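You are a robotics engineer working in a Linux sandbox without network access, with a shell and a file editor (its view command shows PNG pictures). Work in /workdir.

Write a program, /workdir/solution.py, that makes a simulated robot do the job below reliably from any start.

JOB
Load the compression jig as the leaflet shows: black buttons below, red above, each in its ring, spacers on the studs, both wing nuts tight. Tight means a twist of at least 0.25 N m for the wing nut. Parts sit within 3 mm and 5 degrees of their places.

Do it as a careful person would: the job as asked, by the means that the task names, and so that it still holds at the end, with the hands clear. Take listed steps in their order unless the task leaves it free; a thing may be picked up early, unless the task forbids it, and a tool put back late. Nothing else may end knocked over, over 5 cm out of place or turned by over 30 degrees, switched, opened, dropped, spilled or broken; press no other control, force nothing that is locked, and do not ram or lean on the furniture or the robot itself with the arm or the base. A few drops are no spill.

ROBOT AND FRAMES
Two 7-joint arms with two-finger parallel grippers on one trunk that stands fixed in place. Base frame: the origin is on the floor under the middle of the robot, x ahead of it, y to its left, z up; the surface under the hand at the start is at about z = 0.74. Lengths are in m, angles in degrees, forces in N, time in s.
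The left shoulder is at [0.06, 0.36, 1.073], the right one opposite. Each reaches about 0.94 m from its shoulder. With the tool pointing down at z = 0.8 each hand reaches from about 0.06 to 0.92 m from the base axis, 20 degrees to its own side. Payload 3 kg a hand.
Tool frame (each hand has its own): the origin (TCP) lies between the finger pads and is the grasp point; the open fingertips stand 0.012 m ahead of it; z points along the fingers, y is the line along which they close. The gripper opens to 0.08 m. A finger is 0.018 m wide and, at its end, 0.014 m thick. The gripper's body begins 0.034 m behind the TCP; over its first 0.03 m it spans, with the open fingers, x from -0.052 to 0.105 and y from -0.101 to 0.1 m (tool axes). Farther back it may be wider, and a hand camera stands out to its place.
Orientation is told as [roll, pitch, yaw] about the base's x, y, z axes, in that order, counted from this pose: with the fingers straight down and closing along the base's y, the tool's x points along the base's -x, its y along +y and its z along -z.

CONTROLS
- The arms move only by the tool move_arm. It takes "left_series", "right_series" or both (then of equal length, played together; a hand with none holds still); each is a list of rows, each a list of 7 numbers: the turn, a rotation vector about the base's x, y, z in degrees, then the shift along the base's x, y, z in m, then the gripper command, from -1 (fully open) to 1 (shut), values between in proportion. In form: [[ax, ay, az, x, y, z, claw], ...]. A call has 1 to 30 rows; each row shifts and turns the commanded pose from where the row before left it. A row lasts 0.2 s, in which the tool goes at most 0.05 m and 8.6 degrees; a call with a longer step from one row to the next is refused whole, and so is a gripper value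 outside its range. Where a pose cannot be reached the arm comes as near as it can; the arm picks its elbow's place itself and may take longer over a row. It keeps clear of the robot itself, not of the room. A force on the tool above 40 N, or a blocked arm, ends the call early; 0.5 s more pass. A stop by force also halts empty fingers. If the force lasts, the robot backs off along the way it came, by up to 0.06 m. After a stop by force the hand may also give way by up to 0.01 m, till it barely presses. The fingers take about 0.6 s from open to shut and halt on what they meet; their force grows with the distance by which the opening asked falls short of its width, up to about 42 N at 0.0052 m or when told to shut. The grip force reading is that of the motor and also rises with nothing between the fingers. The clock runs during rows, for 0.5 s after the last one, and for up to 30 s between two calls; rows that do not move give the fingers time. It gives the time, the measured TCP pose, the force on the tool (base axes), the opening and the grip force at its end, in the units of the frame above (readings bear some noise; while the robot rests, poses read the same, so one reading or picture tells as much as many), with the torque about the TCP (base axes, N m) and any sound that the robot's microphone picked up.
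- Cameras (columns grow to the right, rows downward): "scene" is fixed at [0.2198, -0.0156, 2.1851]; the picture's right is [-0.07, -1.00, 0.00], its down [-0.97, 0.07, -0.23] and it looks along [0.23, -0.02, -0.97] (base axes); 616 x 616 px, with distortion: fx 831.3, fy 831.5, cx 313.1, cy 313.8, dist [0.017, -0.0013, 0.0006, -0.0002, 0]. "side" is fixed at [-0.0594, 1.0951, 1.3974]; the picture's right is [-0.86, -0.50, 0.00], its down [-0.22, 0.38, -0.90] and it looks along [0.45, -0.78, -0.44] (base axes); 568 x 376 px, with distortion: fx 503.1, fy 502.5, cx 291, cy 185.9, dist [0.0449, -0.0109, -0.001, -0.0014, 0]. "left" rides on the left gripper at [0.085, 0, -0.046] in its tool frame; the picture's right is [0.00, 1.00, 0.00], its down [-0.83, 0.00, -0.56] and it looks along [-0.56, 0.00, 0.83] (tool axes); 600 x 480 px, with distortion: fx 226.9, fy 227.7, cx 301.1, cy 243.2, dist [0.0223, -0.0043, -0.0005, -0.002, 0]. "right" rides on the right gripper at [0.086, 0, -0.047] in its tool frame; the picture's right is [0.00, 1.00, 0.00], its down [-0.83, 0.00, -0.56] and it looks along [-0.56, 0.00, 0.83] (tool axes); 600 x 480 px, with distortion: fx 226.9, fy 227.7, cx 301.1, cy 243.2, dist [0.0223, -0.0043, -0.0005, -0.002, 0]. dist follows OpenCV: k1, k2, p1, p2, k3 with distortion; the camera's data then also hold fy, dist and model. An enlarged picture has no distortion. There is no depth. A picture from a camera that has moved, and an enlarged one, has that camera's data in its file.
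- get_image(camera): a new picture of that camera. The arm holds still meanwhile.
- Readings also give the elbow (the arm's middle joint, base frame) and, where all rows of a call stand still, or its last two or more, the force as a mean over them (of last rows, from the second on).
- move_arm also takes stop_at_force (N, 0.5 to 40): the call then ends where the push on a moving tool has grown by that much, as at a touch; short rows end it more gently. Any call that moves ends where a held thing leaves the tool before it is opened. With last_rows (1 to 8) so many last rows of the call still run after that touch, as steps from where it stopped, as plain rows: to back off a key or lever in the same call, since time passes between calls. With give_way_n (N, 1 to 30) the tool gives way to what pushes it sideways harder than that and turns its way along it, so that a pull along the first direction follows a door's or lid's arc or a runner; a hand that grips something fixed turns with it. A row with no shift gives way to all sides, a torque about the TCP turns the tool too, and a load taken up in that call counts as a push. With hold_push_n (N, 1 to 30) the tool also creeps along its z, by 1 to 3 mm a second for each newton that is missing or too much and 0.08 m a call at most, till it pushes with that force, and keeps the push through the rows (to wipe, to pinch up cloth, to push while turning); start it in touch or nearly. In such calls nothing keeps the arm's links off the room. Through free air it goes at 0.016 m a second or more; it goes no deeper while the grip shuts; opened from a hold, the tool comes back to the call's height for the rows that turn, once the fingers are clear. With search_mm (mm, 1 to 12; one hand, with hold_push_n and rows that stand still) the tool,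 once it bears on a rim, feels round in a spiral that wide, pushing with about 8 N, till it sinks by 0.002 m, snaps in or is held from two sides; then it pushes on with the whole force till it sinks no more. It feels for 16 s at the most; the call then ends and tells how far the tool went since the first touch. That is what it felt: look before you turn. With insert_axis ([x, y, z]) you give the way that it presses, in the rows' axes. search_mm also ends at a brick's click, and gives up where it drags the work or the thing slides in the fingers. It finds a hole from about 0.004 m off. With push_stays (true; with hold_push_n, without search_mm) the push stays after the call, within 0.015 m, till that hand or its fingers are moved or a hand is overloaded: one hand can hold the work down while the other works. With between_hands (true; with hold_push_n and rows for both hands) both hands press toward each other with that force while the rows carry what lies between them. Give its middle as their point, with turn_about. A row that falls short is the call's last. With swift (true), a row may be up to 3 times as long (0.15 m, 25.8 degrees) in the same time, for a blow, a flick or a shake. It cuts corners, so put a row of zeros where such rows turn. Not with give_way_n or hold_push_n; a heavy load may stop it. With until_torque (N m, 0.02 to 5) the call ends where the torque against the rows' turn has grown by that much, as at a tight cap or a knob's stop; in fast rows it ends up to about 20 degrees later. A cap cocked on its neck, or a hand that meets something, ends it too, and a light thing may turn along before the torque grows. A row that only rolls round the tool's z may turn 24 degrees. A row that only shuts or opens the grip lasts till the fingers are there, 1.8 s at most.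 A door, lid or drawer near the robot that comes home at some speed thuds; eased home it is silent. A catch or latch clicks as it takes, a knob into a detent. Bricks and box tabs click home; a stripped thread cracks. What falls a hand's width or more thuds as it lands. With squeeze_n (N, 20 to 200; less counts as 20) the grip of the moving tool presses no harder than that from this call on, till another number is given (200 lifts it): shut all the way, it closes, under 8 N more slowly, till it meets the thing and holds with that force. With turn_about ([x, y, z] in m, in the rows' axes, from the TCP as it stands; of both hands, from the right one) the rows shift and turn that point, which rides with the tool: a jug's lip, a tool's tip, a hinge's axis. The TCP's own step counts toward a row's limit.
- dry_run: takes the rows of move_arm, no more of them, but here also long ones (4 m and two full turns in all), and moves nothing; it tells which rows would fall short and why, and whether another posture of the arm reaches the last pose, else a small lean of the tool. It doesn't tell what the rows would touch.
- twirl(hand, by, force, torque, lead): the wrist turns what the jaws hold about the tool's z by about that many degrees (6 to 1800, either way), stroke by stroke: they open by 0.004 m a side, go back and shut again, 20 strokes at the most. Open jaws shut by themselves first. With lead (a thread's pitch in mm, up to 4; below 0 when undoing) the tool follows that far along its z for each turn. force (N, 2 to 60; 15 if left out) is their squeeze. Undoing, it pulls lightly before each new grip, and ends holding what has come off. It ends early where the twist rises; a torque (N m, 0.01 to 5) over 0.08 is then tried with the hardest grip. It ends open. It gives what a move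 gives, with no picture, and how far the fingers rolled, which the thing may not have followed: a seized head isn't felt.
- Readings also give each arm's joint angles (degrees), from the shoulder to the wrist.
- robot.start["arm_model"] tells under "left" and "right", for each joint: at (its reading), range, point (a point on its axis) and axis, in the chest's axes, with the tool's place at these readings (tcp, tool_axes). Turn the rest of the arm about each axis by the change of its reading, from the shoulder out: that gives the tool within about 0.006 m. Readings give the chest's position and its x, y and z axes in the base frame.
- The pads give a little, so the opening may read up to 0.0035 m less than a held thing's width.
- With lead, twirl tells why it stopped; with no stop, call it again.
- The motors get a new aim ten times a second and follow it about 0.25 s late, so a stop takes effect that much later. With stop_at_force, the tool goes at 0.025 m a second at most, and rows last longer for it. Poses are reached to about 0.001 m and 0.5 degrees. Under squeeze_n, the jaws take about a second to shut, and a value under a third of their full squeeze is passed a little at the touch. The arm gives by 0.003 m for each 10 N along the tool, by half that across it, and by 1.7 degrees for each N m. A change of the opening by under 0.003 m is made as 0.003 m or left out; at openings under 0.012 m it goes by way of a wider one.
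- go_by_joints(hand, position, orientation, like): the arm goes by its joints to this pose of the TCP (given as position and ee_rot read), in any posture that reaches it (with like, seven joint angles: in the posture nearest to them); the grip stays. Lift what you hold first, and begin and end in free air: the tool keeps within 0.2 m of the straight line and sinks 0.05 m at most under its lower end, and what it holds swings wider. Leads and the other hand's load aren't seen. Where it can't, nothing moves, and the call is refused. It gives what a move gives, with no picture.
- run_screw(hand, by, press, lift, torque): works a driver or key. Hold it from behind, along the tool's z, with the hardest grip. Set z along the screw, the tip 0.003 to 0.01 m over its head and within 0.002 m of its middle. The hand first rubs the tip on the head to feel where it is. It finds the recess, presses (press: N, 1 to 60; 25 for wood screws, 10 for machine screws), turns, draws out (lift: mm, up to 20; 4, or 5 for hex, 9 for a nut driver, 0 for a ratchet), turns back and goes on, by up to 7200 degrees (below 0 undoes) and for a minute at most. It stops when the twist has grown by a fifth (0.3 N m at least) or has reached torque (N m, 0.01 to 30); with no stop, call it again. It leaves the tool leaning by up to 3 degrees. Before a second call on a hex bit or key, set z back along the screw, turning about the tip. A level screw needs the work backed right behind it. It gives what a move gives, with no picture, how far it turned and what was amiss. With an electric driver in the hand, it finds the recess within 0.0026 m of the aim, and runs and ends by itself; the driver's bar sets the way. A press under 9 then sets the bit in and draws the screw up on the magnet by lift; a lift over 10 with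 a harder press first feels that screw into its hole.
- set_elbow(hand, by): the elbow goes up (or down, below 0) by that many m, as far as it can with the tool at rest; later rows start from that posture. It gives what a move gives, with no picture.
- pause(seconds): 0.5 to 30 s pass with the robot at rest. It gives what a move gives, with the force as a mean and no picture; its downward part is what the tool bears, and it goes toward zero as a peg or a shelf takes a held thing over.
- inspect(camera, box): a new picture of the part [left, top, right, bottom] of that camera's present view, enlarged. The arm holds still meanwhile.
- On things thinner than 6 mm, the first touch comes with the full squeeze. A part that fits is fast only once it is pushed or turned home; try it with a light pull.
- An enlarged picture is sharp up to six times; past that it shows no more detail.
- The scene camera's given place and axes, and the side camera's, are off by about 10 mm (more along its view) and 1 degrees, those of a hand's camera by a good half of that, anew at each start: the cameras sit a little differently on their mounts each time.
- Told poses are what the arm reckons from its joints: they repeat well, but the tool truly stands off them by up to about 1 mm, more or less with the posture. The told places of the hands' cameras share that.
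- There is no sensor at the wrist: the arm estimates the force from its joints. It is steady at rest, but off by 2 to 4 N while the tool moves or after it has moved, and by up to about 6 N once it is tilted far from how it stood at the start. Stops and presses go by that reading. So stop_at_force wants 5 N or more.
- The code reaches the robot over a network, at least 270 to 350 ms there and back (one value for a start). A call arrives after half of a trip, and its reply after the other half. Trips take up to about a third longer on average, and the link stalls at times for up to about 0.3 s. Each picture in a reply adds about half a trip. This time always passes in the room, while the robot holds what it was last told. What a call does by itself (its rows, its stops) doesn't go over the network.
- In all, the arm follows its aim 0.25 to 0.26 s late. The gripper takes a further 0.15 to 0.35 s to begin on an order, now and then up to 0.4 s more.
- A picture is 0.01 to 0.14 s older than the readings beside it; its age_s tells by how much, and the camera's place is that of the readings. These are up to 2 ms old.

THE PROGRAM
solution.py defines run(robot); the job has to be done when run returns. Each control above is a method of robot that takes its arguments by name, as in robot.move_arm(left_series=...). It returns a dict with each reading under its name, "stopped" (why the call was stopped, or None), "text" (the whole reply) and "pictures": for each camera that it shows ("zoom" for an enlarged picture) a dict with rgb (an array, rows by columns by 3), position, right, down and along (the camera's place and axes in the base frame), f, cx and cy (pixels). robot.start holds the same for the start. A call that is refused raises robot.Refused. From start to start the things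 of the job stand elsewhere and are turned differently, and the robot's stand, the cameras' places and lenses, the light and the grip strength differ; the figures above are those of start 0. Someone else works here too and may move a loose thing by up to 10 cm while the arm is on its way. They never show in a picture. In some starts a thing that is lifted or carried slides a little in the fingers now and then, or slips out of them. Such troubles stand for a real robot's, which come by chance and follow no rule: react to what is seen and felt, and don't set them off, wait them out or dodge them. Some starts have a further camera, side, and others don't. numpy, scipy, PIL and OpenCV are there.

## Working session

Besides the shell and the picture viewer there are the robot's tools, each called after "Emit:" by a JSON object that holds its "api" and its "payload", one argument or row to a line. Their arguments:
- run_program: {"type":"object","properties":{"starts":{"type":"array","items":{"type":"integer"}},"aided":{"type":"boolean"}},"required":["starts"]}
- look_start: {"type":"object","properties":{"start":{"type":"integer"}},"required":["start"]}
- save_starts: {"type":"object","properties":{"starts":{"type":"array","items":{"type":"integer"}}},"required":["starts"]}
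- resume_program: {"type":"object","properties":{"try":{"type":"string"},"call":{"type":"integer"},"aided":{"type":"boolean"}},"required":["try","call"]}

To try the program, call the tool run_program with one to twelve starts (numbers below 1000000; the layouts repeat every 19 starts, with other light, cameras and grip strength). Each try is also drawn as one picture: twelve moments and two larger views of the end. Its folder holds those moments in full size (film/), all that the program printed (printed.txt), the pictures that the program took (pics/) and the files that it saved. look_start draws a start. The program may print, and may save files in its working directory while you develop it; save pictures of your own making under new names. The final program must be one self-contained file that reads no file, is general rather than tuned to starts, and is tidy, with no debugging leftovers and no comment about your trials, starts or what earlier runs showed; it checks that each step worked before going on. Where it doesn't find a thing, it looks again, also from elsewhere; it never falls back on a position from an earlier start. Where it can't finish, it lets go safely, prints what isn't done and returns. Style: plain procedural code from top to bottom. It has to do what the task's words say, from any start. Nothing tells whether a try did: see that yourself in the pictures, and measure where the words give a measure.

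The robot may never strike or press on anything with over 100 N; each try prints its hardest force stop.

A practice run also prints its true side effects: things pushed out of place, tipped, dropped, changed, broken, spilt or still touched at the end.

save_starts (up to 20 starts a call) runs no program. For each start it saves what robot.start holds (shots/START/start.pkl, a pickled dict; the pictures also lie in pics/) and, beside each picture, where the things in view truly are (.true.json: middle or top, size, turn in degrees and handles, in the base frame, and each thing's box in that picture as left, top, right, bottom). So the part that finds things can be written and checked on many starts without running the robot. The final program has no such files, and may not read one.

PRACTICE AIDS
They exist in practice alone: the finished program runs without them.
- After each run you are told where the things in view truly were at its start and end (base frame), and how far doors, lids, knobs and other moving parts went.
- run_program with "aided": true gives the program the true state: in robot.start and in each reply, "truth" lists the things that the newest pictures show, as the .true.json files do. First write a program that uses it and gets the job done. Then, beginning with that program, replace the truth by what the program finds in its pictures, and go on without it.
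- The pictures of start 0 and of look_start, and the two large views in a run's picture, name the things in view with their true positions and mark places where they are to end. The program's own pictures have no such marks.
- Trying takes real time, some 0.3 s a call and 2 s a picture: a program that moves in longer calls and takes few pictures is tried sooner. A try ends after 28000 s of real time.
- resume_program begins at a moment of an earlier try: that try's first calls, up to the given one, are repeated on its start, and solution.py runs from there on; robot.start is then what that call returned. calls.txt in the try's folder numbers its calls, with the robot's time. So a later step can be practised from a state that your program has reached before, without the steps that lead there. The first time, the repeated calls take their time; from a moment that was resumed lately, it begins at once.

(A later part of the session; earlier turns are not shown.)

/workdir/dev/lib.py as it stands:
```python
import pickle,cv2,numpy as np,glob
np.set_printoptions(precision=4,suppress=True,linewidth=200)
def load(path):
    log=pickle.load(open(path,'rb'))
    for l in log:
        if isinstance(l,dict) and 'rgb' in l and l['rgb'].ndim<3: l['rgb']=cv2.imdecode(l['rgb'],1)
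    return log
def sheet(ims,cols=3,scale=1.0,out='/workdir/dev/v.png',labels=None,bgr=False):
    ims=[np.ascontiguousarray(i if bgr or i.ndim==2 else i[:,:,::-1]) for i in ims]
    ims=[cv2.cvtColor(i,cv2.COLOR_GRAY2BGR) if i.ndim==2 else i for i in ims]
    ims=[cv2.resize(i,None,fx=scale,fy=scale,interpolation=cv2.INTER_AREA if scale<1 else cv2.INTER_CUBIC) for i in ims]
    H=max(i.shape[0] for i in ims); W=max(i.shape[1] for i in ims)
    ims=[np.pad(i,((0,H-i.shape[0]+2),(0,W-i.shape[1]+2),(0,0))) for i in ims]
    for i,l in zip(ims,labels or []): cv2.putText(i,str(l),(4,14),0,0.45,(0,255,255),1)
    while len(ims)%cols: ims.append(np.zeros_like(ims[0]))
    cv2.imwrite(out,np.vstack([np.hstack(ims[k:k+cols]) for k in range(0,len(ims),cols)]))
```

View /workdir/runs/060_start167/film.png

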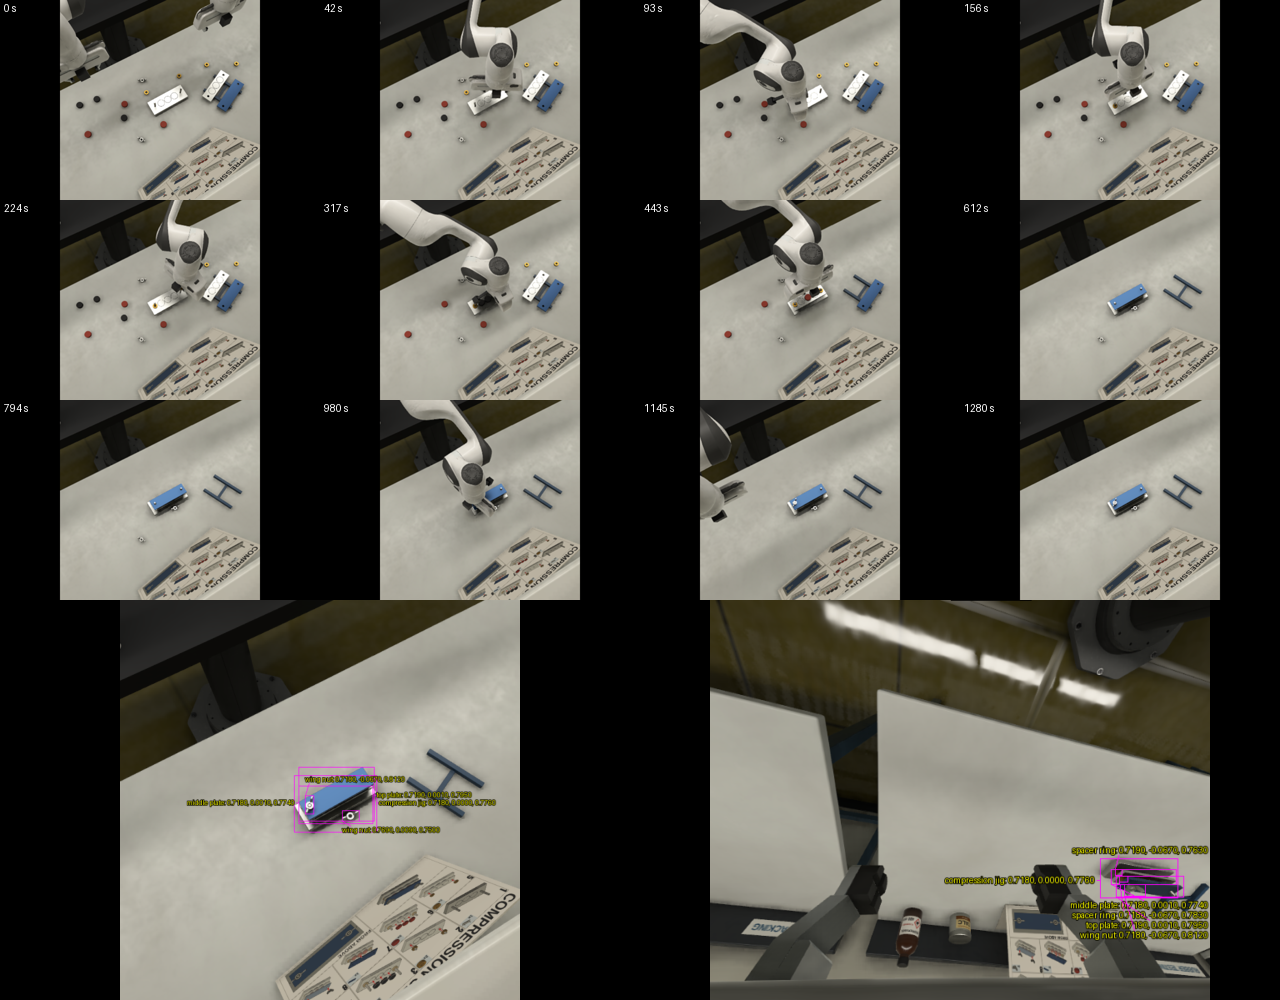

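```bash
cd /workdir && cat src/i_run.py src/f_look.py
```

```text
# ---------------------------------------------------------------- the job

def leaflet_seats():
    """The parts' places on the jig, in the leaflet's order."""
    seats, z = [], BASE_TOP
    for button, plate in zip(BUTTONS, PLATES):
        seats += [("spacer", x, z) for x in STUDS] + [(button, x, z) for x in RINGS] + [(plate, 0.0, z + HEIGHT[button])]
        z += HEIGHT[button] + HEIGHT[plate]
    seats += [("nut", x, z) for x in STUDS]
    return [SimpleNamespace(kind=kind, place=np.array([x, 0.0, z]), filled=None, run_down=False) for kind, x, z in seats]


def set_up(robot):
    """The state that all steps share. Of the work it holds the jig's pose, its seats, whether the stack is checked or being
    unloaded, the loose parts, the kinds that have been dropped, the sightings that came to nothing and the stances that were blocked."""
    start = robot.start
    s = SimpleNamespace(robot=robot, now=start, rng=np.random.default_rng(0),
                        hand=HANDS[0], grip=None, stance={}, opening={}, shoulder={}, told_mount={}, mount_error={}, lens={},
                        jig=None, seats=leaflet_seats(), checked=True, unloading=False, loose=[], dropped=set(), blanks=[], blocked=[])
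    for hand in HANDS:
        picture = start["pictures"][hand]
        s.stance[hand], s.opening[hand], s.mount_error[hand] = reading(s, hand), 0.08, np.zeros(6)
        s.shoulder[hand] = np.array(start["chest position"]) + start["arm_model"][hand]["point"][0]
        s.told_mount[hand] = chained(inverse(tool_pose(s.stance[hand])), told_camera(picture))
        s.lens[hand] = as_view(s, hand, picture)
    return s


def load_jig(s):
    """Fills the seats in their order. After each part or mishap the jig is cleared of strays and the stack is checked."""
    searches = 0
    for _ in range(8 * len(s.seats)):
        clear_jig(s)
        empty = [seat for seat in s.seats if not seat.filled]
        high = [seat for seat in s.seats if seat.kind == "nut" and seat.filled and not seat.run_down]
        if high:
            run_nut_down(s, high[0])
        elif not s.checked:
            check_stack(s)
        elif not empty:
            return
        elif any(thing.kind == empty[0].kind for thing in s.loose):
            parts = [thing for thing in s.loose if thing.kind == empty[0].kind]
            bring(s, min(parts, key=lambda part: apart(part.pose[0], spot(s.jig, empty[0].place)) + part.tries // 4), empty[0])
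        elif searches < 6:
            searches += 1
            survey(s)
        else:
            raise RuntimeError(f"a part ({empty[0].kind}) is not found within reach")
    raise RuntimeError("too many attempts failed")


def unload(s, button):
    """Takes off the nuts and all that lies higher than a button, so that the next check of the stack sets it right."""
    survey(s)
    s.unloading = True
    undo_nuts(s)
    for seat in s.seats[::-1]:
        if seat.filled and seat.place[2] > button.place[2]:
            count_as_loose(s, seat)
            clear_jig(s)
    s.unloading = s.checked = False


def give_up(s, trouble):
    """Says what is left undone, puts a held part back where it was taken from and lets go."""
    missing = [seat.kind for seat in s.seats if not seat.filled]
    print(f"Not done: {trouble}. Parts not in place: {', '.join(missing) or 'none'}. The wing nuts are not tight.")
    if s.grip:
        travel(s, s.hand, at_height(s.grip.stance, s.grip.stance[2] + 0.012))
        move(s, s.hand, [s.grip.stance], stop_at_force=8)
    let_go(s, s.hand, min(s.now[s.hand + "_width"] + 0.012, 0.08))


def run(robot):
    s = set_up(robot)
    try:
        get_bearings(s)
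        for rounds_left in (3, 2, 1, 0):
            load_jig(s)
            tighten(s)
            crept = crept_buttons(s)
            if not crept or not rounds_left:
                break
            unload(s, crept[0])
        print(f"Not done: a {crept[0].kind} button is off its ring." if crept else "The jig is loaded and both wing nuts are tight.")
    except Exception as trouble:
        give_up(s, trouble)
    for hand in HANDS:
        park(s, hand)


# ---------------------------------------------------------------- finding things

LEVEL = [0.005, 0.005, 0.0002, 0.1, 0.1, 4]
FREE = [0.005, 0.005, 0.005, 8, 8, 8]
SURE = 0.55


def stacked(s):
    """The jig and the parts on it, as kinds and poses."""
    return [("jig", s.jig)] + [(seat.kind, chained(s.jig, seat.filled)) for seat in s.seats if seat.filled]


def stack_shape(s):
    """The jig with the parts on it, as one shape. The nuts, which turn, are not part of it."""
    parts = [placed_shape(SHAPES[seat.kind], seat.filled) for seat in s.seats if seat.filled and seat.kind != "nut"]
    stack = joined(placed_shape(SHAPES["jig"], upright(0, 0, 0)), *parts)
    stack.rods = SHAPES["jig"].rods
    return stack


def solids_of(things):
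    return [solid for kind, pose in things for solid in placed_solids(SHAPES[kind].solids, pose)]


def skins_of(things):
    return np.vstack([spot(pose, SHAPES[kind].skin) for kind, pose in things])


def loose_part(kind, pose):
    return SimpleNamespace(kind=kind, pose=pose, tries=0, misses=0)


def others(s, thing=None):
    return stacked(s) + [(other.kind, other.pose) for other in s.loose if other is not thing]


def covers(kind, pose, place, margin):
    """Whether a thing's outline, widened by the margin, takes in a place."""
    local = (np.r_[place[:2], pose[0][2]] - pose[0]) @ pose[1]
    return bool((np.abs(local[:2]) < np.abs(SHAPES[kind].skin[:, :2]).max(0) + margin).all())


def middle_of(thing):
    return spot(thing.pose, SHAPES[thing.kind].skin.mean(0))


def lies_on_jig(s, thing):
    return any(covers("jig", s.jig, point, -0.002) for point in spot(thing.pose, SHAPES[thing.kind].skin[::5]))


def turned_about(pose, angles):
    return [(pose[0], turn([0, 0, angle]) @ pose[1]) for angle in angles]


def views_of_bench(s, shift):
    views = []
    for hand in HANDS:
        make_way(s, hand)
        for x, y in ((0.47, 0.26), (0.68, 0.34), (0.66, 0.06)):
            travel(s, hand, within_reach(s, hand, [x + shift[0], (y + shift[1]) * SIDE[hand], 1.08, 0, 14, 0]))
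            views.append(snap(s, hand))
    return views


def ringed_things(views):
    """The best sightings of the empty jig and of the middle plate."""
    best = {}
    for view in views:
        for place, yaw, score in ring_rows(view)[:3]:
            fits = {kind: fit([view], SHAPES[kind], [upright(*place, BENCH + z, yaw) for z in levels], [], FREE, 0.012, 0.003)
                    for kind, levels in (("jig", [0]), ("middle", [0, REST_TOP]))}
            kind = max(fits, key=lambda name: fits[name][1])
            if fits[kind][1] + score > best.get(kind, (None, 0.75))[1]:
                best[kind] = upright(*place, BENCH + REST_TOP * (kind == "middle"), yaw), fits[kind][1] + score
    return {kind: pose for kind, (pose, _) in best.items()}


def calibrate(s, hand, kind, pose):
    """Finds how the camera sits on the hand from four views of a row of rings; tells whether they agreed."""
    make_way(s, hand)
    sideways, looks = towards(heading(pose[0] - s.shoulder[hand]) + 90), []
    for swing, offset in ((-120, 0.03), (-40, -0.03), (40, 0.03), (120, -0.03)):
        place = np.r_[pose[0][:2], BENCH + 0.135] + offset * sideways
        travel(s, hand, within_reach(s, hand, np.r_[place, 0, 0, easy_yaw(s, hand, place) + swing]))
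        view = snap(s, hand, spot(pose, SHAPES[kind].skin), 0.03)
        guesses = [nudged(pose, [0, 0, z, 0, 0, yaw]) for z in (0, -0.01, 0.01) for yaw in (0, -4, 4)]
        seen, quality = fit([view], SHAPES[kind], guesses, [], [0.01, 0.01, 0.01, 2, 2, 3], 0.032, 0.002)
        points, normals, painted, pixels, miss, trust = edge_misses(view, SHAPES[kind], seen, [], 2)
        if quality < 0.4 or trust[painted].sum() < 60:
            return False
        looks.append((view, points[painted], normals[painted], (pixels + normals * miss[:, None])[painted], trust[painted]))
    slack = np.r_[[0.006] * 3, [0.6] * 3, 0.03, 0.03, 0.0001, 0.001, 0.001, 5, ([0.0003] * 3 + [0.1] * 3) * len(looks)]

    def misses(scaled):
        mount, target, *wobbles = (scaled * slack).reshape(-1, 6)
        offsets = [scaled]
        for (view, points, normals, pixels, trust), wobble in zip(looks, wobbles):
            expected = project(view, spot(nudged(pose, target), points), nudged(nudged(view.told, mount), wobble))
            offsets.append(2 * ((expected - pixels) * normals).sum(1) * trust)
        return np.concatenate(offsets)

    solved = least_squares(misses, np.zeros(len(slack)), loss="soft_l1")
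    if np.abs(solved.x[12:]).max() > 3 or solved.fun.std() > 0.7:
        return False
    s.mount_error[hand] = solved.x[:6] * slack[:6]
    return True


def get_bearings(s):
    """Finds the jig, calibrates both hands' cameras and lists the parts."""
    waiting = list(HANDS[::-1])
    for shift in s.rng.uniform(-0.05, 0.05, (4, 2)) * np.arange(4).clip(0, 1)[:, None]:
        views = views_of_bench(s, shift)
        ringed = ringed_things(views)
        if "jig" not in ringed:
            continue
        s.jig = ringed["jig"]
        for hand in list(waiting):
            kind = min(ringed, key=lambda name: abs(apart(ringed[name][0], s.shoulder[hand]) - 0.55) + 0.05 * (name != "jig"))
            if calibrate(s, hand, kind, ringed[kind]):
                waiting.remove(hand)
        if not waiting:
            for view in views:
                view.camera = nudged(view.told, s.mount_error[view.hand])
            return take_stock(s, views)
    raise RuntimeError("the jig was not found, or the cameras could not be calibrated on it")


def place_jig(s, views, span=0.006, held=()):
    """Fits the jig near where it last was; tells whether it is there. Its load helps where the view is hidden or far."""
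    wide = span > 0.03
    guesses = turned_about(s.jig, range(-45, 46, 5) if wide else (0, -3, 3))
    shape, screens = (stack_shape(s), held) if held or span > 0.02 else (SHAPES["jig"], stacked(s)[1:])
    pose, quality = fit(views, shape, guesses, solids_of(screens), LEVEL, span, 0.004 if wide else 0.0015 + span / 20)
    if quality < 0.4:
        return False
    s.jig = upright(*pose[0][:2], BENCH, heading(pose[1][:, 0]))
    return True


def nearest_views(views, place):
    """The two views that show a place best."""
    showing = [view for view in views if in_picture(view, project(view, place), 40)
               and unhidden(place[None], view.camera[0], view.screens)[0]]
    return sorted(showing or views, key=lambda view: apart(view.camera[0], place))[:2]


def strays(s, views, kind):
    """Sightings of a small part on the jig, away from the filled seats of its kind. A nut shows only on the top plate."""
    local, found = (GRID - s.jig[0][:2]) @ s.jig[1][:2, :2], []
    decks = [BASE_TOP] + [seat.place[2] + HEIGHT[seat.kind] for seat in s.seats if seat.filled and seat.kind in PLATES]
    for z in decks[2:] if kind == "nut" else {decks[0], decks[-1]}:
        maps, _ = merged_maps(views, BENCH + z + 0.007)
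        free = (np.abs(local) < ([0.08, 0.021] if kind == "nut" else [0.1, 0.045])).all(2)
        for seat in s.seats:
            if seat.filled and seat.kind == kind:
                free &= np.linalg.norm(local - seat.place[:2], axis=2) > WIDTH[kind] / 2 + (0.015 if kind == "nut" else 0.005)
        share = averaged(free * (1 - maps["top"] if kind == "nut" else maps[kind]), disc(WIDTH[kind] / 2 - 0.001))
        found += [(upright(*place, BENCH + z), score) for place, score in peaks(share, 0.45, WIDTH[kind])]
    return found


def plate_sightings(s, views, maps, kind):
    """Poses where the views may show a plate. One that was dropped may lean or lie higher, also on the jig."""
    guesses = blue_bars(maps, 0.036) if kind == "top" else [row[:2] for view in views for row in ring_rows(view)[:2]]
    heights, rolls, slack = [REST_TOP, 0], [0], LEVEL
    if kind in s.dropped:
        heights, rolls, slack = heights + [0.03, 0.045, 0.06, STUD_TOP], (0, 25, -25, 50, -50), FREE
        near = nearest_views(views, s.jig[0])
        guesses.append((s.jig[0][:2], heading(s.jig[1][:, 0])))
        for z in (0.02, 0.045, 0.07):
            if kind == "top":
                guesses += blue_bars(merged_maps(near, BENCH + z)[0], 0.02)
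            else:
                guesses += [row[:2] for view in near for row in ring_rows(view, z)[:2]]
    found = []
    for place, yaw in guesses:
        near = nearest_views(views, np.r_[place, BENCH])
        poses = [nudged(upright(*place, BENCH + z, yaw), [0, 0, 0, roll, 0, 0]) for z in heights for roll in rolls]
        pose, quality = fit(near, SHAPES[kind], poses, [], slack, 0.018, 0.003)
        if colour_agrees(near[0], kind, pose, []):
            found.append((pose, quality))
    return found


def sightings(s, views, maps, kind):
    """Poses where the views may show a loose part of a kind, with their scores."""
    if kind in PLATES:
        found, blocking = plate_sightings(s, views, maps, kind), [("jig", s.jig)] * (kind not in s.dropped)
    else:
        found = [(upright(*place, BENCH), score) for place, score in peaks(blob_scores(maps, kind), 0.25, WIDTH[kind] * 0.9)]
        blocking = [other for other in others(s) if other[0] == "jig" or kind == "nut"]
    found = [(pose, score) for pose, score in found if min(apart(pose[0], s.shoulder[hand]) for hand in HANDS) < 0.9
             and not any(covers(*other, pose[0], 0.012 if kind == "nut" else 0.003) for other in blocking)]
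    if kind in s.dropped and kind not in PLATES:
        found += strays(s, nearest_views(views, s.jig[0]), kind)
    return found


def take_stock(s, views):
    """Lists the loose parts, the clutter and the bare places that the views show."""
    if not place_jig(s, nearest_views(views, s.jig[0]), 0.024):
        place_jig(s, nearest_views(views, s.jig[0]), 0.12)
    maps, shown = merged_maps(views, BENCH + 0.008)
    top = bench_top(maps)
    s.inland, s.bare, beyond = depth_inside(top), depth_inside(top & (maps["bench"] > 0.6)), depth_inside(~top)
    s.loose = []
    for kind in (*PLATES, *BUTTONS, "spacer", "nut"):
        wanted = sum(seat.kind == kind and not seat.filled for seat in s.seats)
        found = sightings(s, views, maps, kind) if wanted else []
        doubt = [np.interp(beyond[cell(pose[0])], (0, 0.002, 0.012, 0.035), (0, 0.1, 0.1, 0.4))
                 + 0.3 * sum(k == kind and apart(p, pose[0]) < 0.012 for k, p in s.blanks) for pose, _ in found]
        for rank in np.argsort([less - score for less, (_, score) in zip(doubt, found)]):
            pose, score = found[rank]
            listed = any(other.kind == kind and covers(kind, other.pose, pose[0], 0.012 if kind == "nut" else 0.003) for other in s.loose)
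            if wanted and score - doubt[rank] > 0.15 and not listed:
                s.loose.append(loose_part(kind, pose))
                wanted -= 1
    s.clutter = clutter_points(maps, shown, top, skins_of(others(s)))


def survey(s):
    take_stock(s, views_of_bench(s, s.rng.uniform(-0.04, 0.04, 2)))


def lookout(s, hand, place, yaw, z=TRAVEL_Z):
    """A stance from which the camera sees a place; beyond reach, one that faces it."""
    stance = np.r_[place[:2], z, 0, 0, yaw]
    if spare_reach(s, hand, stance) < -0.03:
        stance[5] = heading(place - s.shoulder[hand]) + wrap(yaw - heading(place - s.shoulder[hand])) / 3
    stance = within_reach(s, hand, stance)
    stance[5] = easy_yaw(s, hand, stance) + np.clip(wrist_turn(s, hand, stance), -138, 138)
    return stance


def resting_poses(kind, place, yaw, levels):
    """The ways a part may lie at a place, on any of the levels."""
    if kind in PLATES:
        turns = [turn([0, 0, yaw + a]) @ turn([0, t, 0]) @ turn([r, 0, 0])
                 for a, t, r in product((0, -6, 6), (0, 10, -10, 20, -20), (0, 15, -15, 30, -30, 48, -48, 65, -65))]
    elif kind == "nut":
        turns = [turn([0, 0, a]) @ turn([r, 0, 0]) @ turn([0, 0, twist])
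                 for r, twist in ((0, 0), (180, 0), (122, 0), (90, 20), (90, -20), (45, 0)) for a in range(0, 360 if r % 180 else 180, 15)]
    else:
        turns = [np.eye(3)] + [turn([0, 0, a]) @ turn([r, 0, 0]) for r in (30, 60, 90) for a in range(0, 360 if r < 90 else 180, 30)]
    skin = SHAPES[kind].skin
    return [(np.r_[place[:2] - (axes @ skin.mean(0))[:2], z - (skin @ axes[2]).min()], axes) for axes in turns for z in levels]


def stands_clear(kind, pose, solids):
    """Whether a part with this pose would be outside the bench and the solids."""
    skin = spot(pose, SHAPES[kind].skin)
    depth = np.max([BENCH - skin[:, 2]] + [-(skin @ planes[:, :3].T + planes[:, 3]).max(1) for planes in solids], axis=0)
    return (depth > 0.0025).mean() < 0.04


def examine(s, hand, thing):
    """Fits a part's pose from where the hand is and, unless it plainly stands upright, from a second side too."""
    kind, place = thing.kind, middle_of(thing)
    screens = solids_of([other for other in others(s, thing) if apart(other[1][0], place) < 0.15])
    views = [snap(s, hand, spot(thing.pose, SHAPES[kind].skin), 0.03)]
    if lean(thing.pose) < 3:
        angles = range(0, 180, 12) if kind == "nut" else (0, -4, 4) if kind in PLATES else [0]
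        level = upright(*thing.pose[0], heading(thing.pose[1][:, 0]))
        pose, quality = fit(views, SHAPES[kind], turned_about(level, angles), screens, LEVEL, 0.015)
        if quality > 0.65 and colour_agrees(views[0], kind, pose, screens):
            thing.pose = pose
            return True
    here = s.stance[hand]
    travel(s, hand, lookout(s, hand, place, here[5] - 100 * np.sign(wrist_turn(s, hand, here))))
    views.append(snap(s, hand, spot(thing.pose, SHAPES[kind].skin), 0.03))
    near = skins_of(others(s, thing))
    near = near[np.hypot(*(near - place)[:, :2].T) < (0.1 if kind in PLATES else 0.035)]
    levels = np.arange(BENCH, min(near[:, 2].max(initial=BENCH + REST_TOP), BENCH + STUD_TOP) + 0.004, 0.007)
    guesses = resting_poses(kind, place, heading(thing.pose[1][:, 0]), levels)
    rough = rough_fits(views, SHAPES[kind], guesses, screens, 0.02, 0.004 if kind in PLATES else 0.002)
    rough = sorted(rough[:60], key=lambda pose: not stands_clear(kind, pose, screens))[:4]
    changes = list(product([0], [0], (0, -0.003, 0.003), (0, -7, 7), (0, -4, 4), (0, -3, 3)))
    pose, quality = fit(views, SHAPES[kind], [nudged(pose, change) for pose in rough for change in changes], screens, FREE, 0.004, 0.001)
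    if quality < 0.6 or not stands_clear(kind, pose, screens) or not any(colour_agrees(view, kind, pose, screens) for view in views):
        return False
    thing.pose = pose
    return True


def check_stack(s):
    """Looks at the jig from above; a part of the open level that is not in its place counts as loose again."""
    hand = s.hand
    for swings in ([0], [50, -50], [50, -50]):
        make_way(s, hand)
        across, views = heading(s.jig[1][:, 1]), []
        yaw = min((across, across + 180), key=lambda angle: abs(wrap(angle - easy_yaw(s, hand, s.jig[0]))))
        for swing in swings:
            travel(s, hand, lookout(s, hand, s.jig[0], yaw + swing, TRAVEL_Z + 0.025))
            views.append(snap(s, hand, spot(s.jig, SHAPES["jig"].skin)))
        if place_jig(s, views):
            misses = [seat for seat in open_level(s) if not check_seat(s, views, seat)]
            if not misses or len(views) > 1:
                for seat in misses:
                    count_as_loose(s, seat)
                s.checked = True
                return
        elif len(views) > 1:
            survey(s)
    raise RuntimeError("the jig is not seen any more")


def count_as_loose(s, seat):
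    s.loose.insert(0, loose_part(seat.kind, chained(s.jig, seat.filled)))
    s.dropped.add(seat.kind)
    seat.filled, seat.run_down = None, False


def open_level(s):
    """The filled seats that no plate covers."""
    filled = [seat for seat in s.seats if seat.filled]
    floor = max([seat.place[2] for seat in filled if seat.kind in PLATES], default=0)
    return [seat for seat in filled if seat.place[2] >= floor and seat.kind != "nut"]


def check_seat(s, views, seat):
    """Measures where a placed part sits and tells whether that is close enough. Its height shows only in two views."""
    rest = [(other.kind, chained(s.jig, other.filled)) for other in s.seats if other.filled and other is not seat]
    screens = solids_of([("jig", s.jig)] + rest)
    rises, slack = ([0], [0.003, 0.003, 0.0003, 0.3, 0.3, 2]) if len(views) == 1 else ((0, 0.003, 0.006), [0.003, 0.003, 0.002, 2, 2, 2])
    pose, quality = fit(views, SHAPES[seat.kind], [chained(s.jig, upright(*(seat.place + rise * UP))) for rise in rises], screens, slack)
    if quality < SURE + 0.1 * (len(views) == 1) or not colour_agrees(views[0], seat.kind, pose, screens):
        return False
    seat.filled = chained(inverse(s.jig), pose)
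    return sits_well(seat, seat.filled)


def sits_well(seat, pose):
    """Whether a part with this pose on the jig is in its place. A nut may still stand high, and cannot be this near a stud unless it is on it."""
    off, limit = pose[0] - seat.place, 0.0016 if seat.kind in BUTTONS else 0.009 if seat.kind == "nut" else 0.0025
    askew = seat.kind in PLATES and max(abs(wrap(heading(pose[1][:, 0]), 180)), lean(pose)) > 2
    return np.hypot(*off[:2]) < limit and abs(off[2]) < (0.012 if seat.kind == "nut" else 0.0018) and lean(pose) < 5 and not askew
```

```bash
cd /workdir && cat dev/env.py; ls runs/060_start167/pics | grep png | tr '\n' ' '; echo; sed -n 255,330p runs/060_start167/calls.txt | cut -c1-60 | tr '\n' ';'; echo; for s in 166 175; do echo $s; grep -n "twirl\|pause" runs/060_start$s/calls.txt | awk '{print $2}' | tr '\n' ' '; echo;  ls runs/060_start$s/pics | grep png | grep -v zoom | tr '\n' ' '; echo; done
```

```text
import sys,glob; sys.path.insert(0,'/workdir/dev')
from lib import *
for f in sorted(glob.glob('/workdir/src/[a-y]_*.py')): exec(compile(open(f).read(),f,'exec'))
stance_of=reading
KIND={'compression jig':'jig','spacer ring':'spacer','rubber button':'black','middle plate':'middle','top plate':'top','wing nut':'nut'}
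def state(start):
    st=pickle.load(open(f'/workdir/shots/{start%19}/start.pkl','rb'))
    s=SimpleNamespace(now=st,told_mount={},mount_error={h:np.zeros(6) for h in HANDS},shoulder={h:np.array([0.06,0.36*SIDE[h],1.073]) for h in HANDS})
    for h in HANDS:
        p,R=tool_pose(stance_of(s,h)); c=st['pictures'][h]; A=np.array([c['right'],c['down'],c['along']]).T; U,_,V=np.linalg.svd(A)
        s.told_mount[h]=((c['position']-p)@R,R.T@U@V)
    return s
def view_of(s,l):
    s.now=l['read']; return as_view(s,l['hand'],l)
def true_pose(t):
    return upright(t['centre'][0],t['centre'][1],t['foot_top_z'][0],t['yaw'])
def draw(view,kind,pose,screens=[],scale=2,crop=None,im=None):
    pts,n,pa=seen_edges(view,SHAPES[kind] if isinstance(kind,str) else kind,pose,screens); uv=project(view,spot(pose,pts))
    if im is None: im=cv2.resize(np.clip(view.rgb*170/np.percentile(view.rgb,80),0,255).astype('u1'),None,fx=scale,fy=scale,interpolation=cv2.INTER_CUBIC)
    for q in uv: cv2.circle(im,tuple(int(x) for x in np.round((q+0.5)*scale-0.5)),1,(0,255,0),-1)
    if crop:
        c=((project(view,spot(pose,[0,0,0.008]))+0.5)*scale).astype(int); c=np.clip(c,crop,np.array(im.shape[1::-1])-crop)
        im=im[c[1]-crop:c[1]+crop,c[0]-crop:c[0]+crop]
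    return im
def replay(run):
    """state + function giving view n of a debug log"""
    st=int(run.split('start')[-1])%19
    s=set_up(SimpleNamespace(start=pickle.load(open(f'/workdir/shots/{st}/start.pkl','rb'))))
    L=load(f'/workdir/runs/{run}/log.pkl')
    for l in L[:2]:
        s.now=l['read']; s.told_mount[l['hand']]=chained(inverse(tool_pose(stance_of(s,l['hand']))),told_camera(l)); s.lens[l['hand']]=as_view(s,l['hand'],l)
    last={l['hand']:l['mount'] for l in L}
    def view(n,final=True):
        l=L[n]; s.now=l['read']; s.stance={h:reading(s,h) for h in HANDS}; s.mount_error[l['hand']]=last[l['hand']] if final else l['mount']; s.jig=l['jig']
        for x,f in zip(s.seats,l['filled']): x.filled=f
        s.loose=[loose_part(k,p) for k,p in l['loose']]
        return as_view(s,l['hand'],l)
    return s,L,view
def P(t):
    a=[float(x) for x in t.replace('|',' ').strip('<>').split()]
    return np.array(a[:3])/1e3,Rotation.from_euler('xyz',a[3:],degrees=True).as_matrix()
def draw_hand(v,s,im,scale):
    tool=tool_pose(stance_of(s,v.hand))
    for lo,hi in hand_boxes(s.now[v.hand+'_width'])[5:]:
        C=np.array(list(product(*zip(lo,hi)))); uv=project(v,spot(tool,C))*scale
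        for i in range(8):
            for j in range(i):
                if (C[i]!=C[j]).sum()==1: cv2.line(im,tuple(uv[i].astype(int).tolist()),tuple(uv[j].astype(int).tolist()),(255,0,255),1)
    return im
000_left.png 000_right.png 000_scene.png 000_side.png 003_right.png 006_right.png 009_right.png 013_left.png 015_left.png 018_left.png 021_zoom.png 023_zoom.png 026_zoom.png 028_zoom.png 032_zoom.png 035_zoom.png 038_zoom.png 040_zoom.png 043_zoom.png 049_zoom.png 050_zoom.png 058_zoom.png 062_zoom.png 074_right.png 076_right.png 078_right.png 082_left.png 085_left.png 087_left.png 090_zoom.png 092_zoom.png 100_zoom.png 103_zoom.png 107_right.png 109_right.png 111_right.png 115_left.png 117_left.png 119_left.png 122_zoom.png 127_zoom.png 128_zoom.png 138_zoom.png 141_zoom.png 147_zoom.png 148_zoom.png 151_zoom.png 156_zoom.png 158_zoom.png 164_zoom.png 165_zoom.png 168_zoom.png 173_zoom.png 176_zoom.png 181_zoom.png 182_zoom.png 185_zoom.png 190_zoom.png 193_zoom.png 199_zoom.png 200_zoom.png 207_zoom.png 209_zoom.png 214_zoom.png 215_zoom.png 222_zoom.png 224_zoom.png 230_zoom.png 231_zoom.png 237_zoom.png 241_zoom.png 246_zoom.png 247_zoom.png 250_zoom.png 256_zoom.png 258_zoom.png 263_zoom.png 264_zoom.png 267_zoom.png 273_zoom.png 275_zoom.png 280_zoom.png 281_zoom.png 284_zoom.png 290_zoom.png 293_zoom.png 299_zoom.png 300_zoom.png 306_zoom.png 308_zoom.png 314_zoom.png 315_zoom.png 322_zoom.png 331_zoom.png 333_zoom.png 341_zoom.png 343_zoom.png 347_right.png 349_right.png 351_right.png 354_left.png 356_left.png 358_left.png 360_zoom.png 363_zoom.png 366_right.png 368_right.png 370_right.png 373_left.png 375_left.png 377_left.png 379_zoom.png 382_zoom.png 385_right.png 387_right.png 389_right.png 392_left.png 395_left.png 397_left.png 399_zoom.png 402_zoom.png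 405_right.png 407_right.png 409_right.png 413_left.png 415_left.png 417_left.png 419_zoom.png 422_right.png 424_right.png 426_right.png 430_left.png 432_left.png 434_left.png 436_zoom.png 438_zoom.png 441_right.png 443_right.png 445_right.png 449_left.png 451_left.png 453_left.png 455_zoom.png 458_zoom.png 461_right.png 463_right.png 465_right.png 469_left.png 471_left.png 473_left.png 475_zoom.png 478_zoom.png 483_zoom.png 484_zoom.png 492_zoom.png 500_zoom.png 508_zoom.png 517_zoom.png 525_zoom.png 533_zoom.png 535_right.png 537_right.png 540_right.png 544_left.png 546_left.png 548_left.png 551_right.png 553_right.png 555_right.png 558_left.png 560_left.png 562_left.png 565_right.png 568_right.png 570_right.png 573_left.png 575_left.png 577_left.png 580_right.png 582_right.png 584_right.png 587_left.png 589_left.png 591_left.png 594_right.png 597_right.png 599_right.png 602_left.png 604_left.png 606_left.png 609_right.png 611_right.png 613_right.png 616_left.png 618_left.png 620_left.png 623_zoom.png 626_right.png 628_right.png 630_right.png 633_left.png 635_left.png 637_left.png 639_zoom.png 641_zoom.png 644_right.png 646_right.png 648_right.png 652_left.png 654_left.png 656_left.png 
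255 512.0 s move_arm;256 514.1 s move_arm;257 517.7 s move_arm;258 518.0 s inspect;259 518.8 s inspect;260 520.9 s move_arm;261 523.3 s move_arm;262 524.9 s move_arm;263 526.4 s move_arm;264 530.0 s move_arm;265 530.4 s inspect;266 532.6 s move_arm;267 533.0 s inspect;268 538.1 s move_arm;269 540.1 s move_arm;270 541.8 s move_arm;271 546.8 s move_arm;272 547.2 s inspect;273 547.9 s inspect;274 549.8 s move_arm;275 551.6 s move_arm;276 558.5 s move_arm;277 560.5 s move_arm;278 562.0 s move_arm;279 563.8 s move_arm;280 564.1 s inspect;281 568.7 s move_arm;282 570.9 s move_arm;283 572.5 s move_arm;284 575.2 s move_arm;285 577.5 s move_arm;286 579.0 s move_arm;287 583.0 s move_arm;288 583.4 s inspect;289 586.6 s move_arm;290 587.0 s inspect;291 589.0 s move_arm;292 591.0 s move_arm;293 592.8 s move_arm;294 595.4 s move_arm;295 596.9 s move_arm;296 598.3 s move_arm;297 602.4 s move_arm;298 602.8 s inspect;299 606.0 s move_arm;300 606.4 s inspect;301 611.8 s move_arm;302 614.6 s move_arm;303 615.0 s get_image;304 617.4 s move_arm;305 617.7 s get_image;306 620.7 s move_arm;307 621.0 s get_image;308 625.5 s move_arm;309 628.3 s move_arm;310 628.6 s get_image;311 631.2 s move_arm;312 631.5 s get_image;313 634.4 s move_arm;314 634.7 s get_image;315 640.8 s move_arm;316 641.1 s inspect;317 644.1 s move_arm;318 644.4 s inspect;319 649.7 s move_arm;320 652.9 s move_arm;321 653.3 s get_image;322 655.7 s move_arm;323 656.1 s get_image;324 659.0 s move_arm;325 659.4 s get_image;326 663.9 s move_arm;327 667.0 s move_arm;328 667.3 s get_image;329 669.7 s move_arm;330 670.0 s get_image;
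166

000_left.png 000_right.png 000_scene.png 000_side.png 004_right.png 006_right.png 009_right.png 013_left.png 015_left.png 018_left.png 1072_right.png 1074_right.png 1076_right.png 1079_left.png 1081_left.png 1083_left.png 1407_right.png 1409_right.png 1411_right.png 1414_left.png 1416_left.png 1418_left.png 142_right.png 144_right.png 147_right.png 150_left.png 152_left.png 155_left.png 191_right.png 193_right.png 195_right.png 199_left.png 201_left.png 203_left.png 661_right.png 663_right.png 665_right.png 668_left.png 670_left.png 672_left.png 
175

000_left.png 000_right.png 000_scene.png 000_side.png 003_right.png 006_right.png 009_right.png 013_left.png 015_left.png 018_left.png 075_right.png 077_right.png 079_right.png 083_left.png 085_left.png 088_left.png 208_right.png 210_right.png 213_right.png 216_left.png 218_left.png 220_left.png 393_right.png 395_right.png 398_right.png 402_left.png 404_left.png 406_left.png 641_right.png 643_right.png 645_right.png 648_left.png 650_left.png 652_left.png 
```

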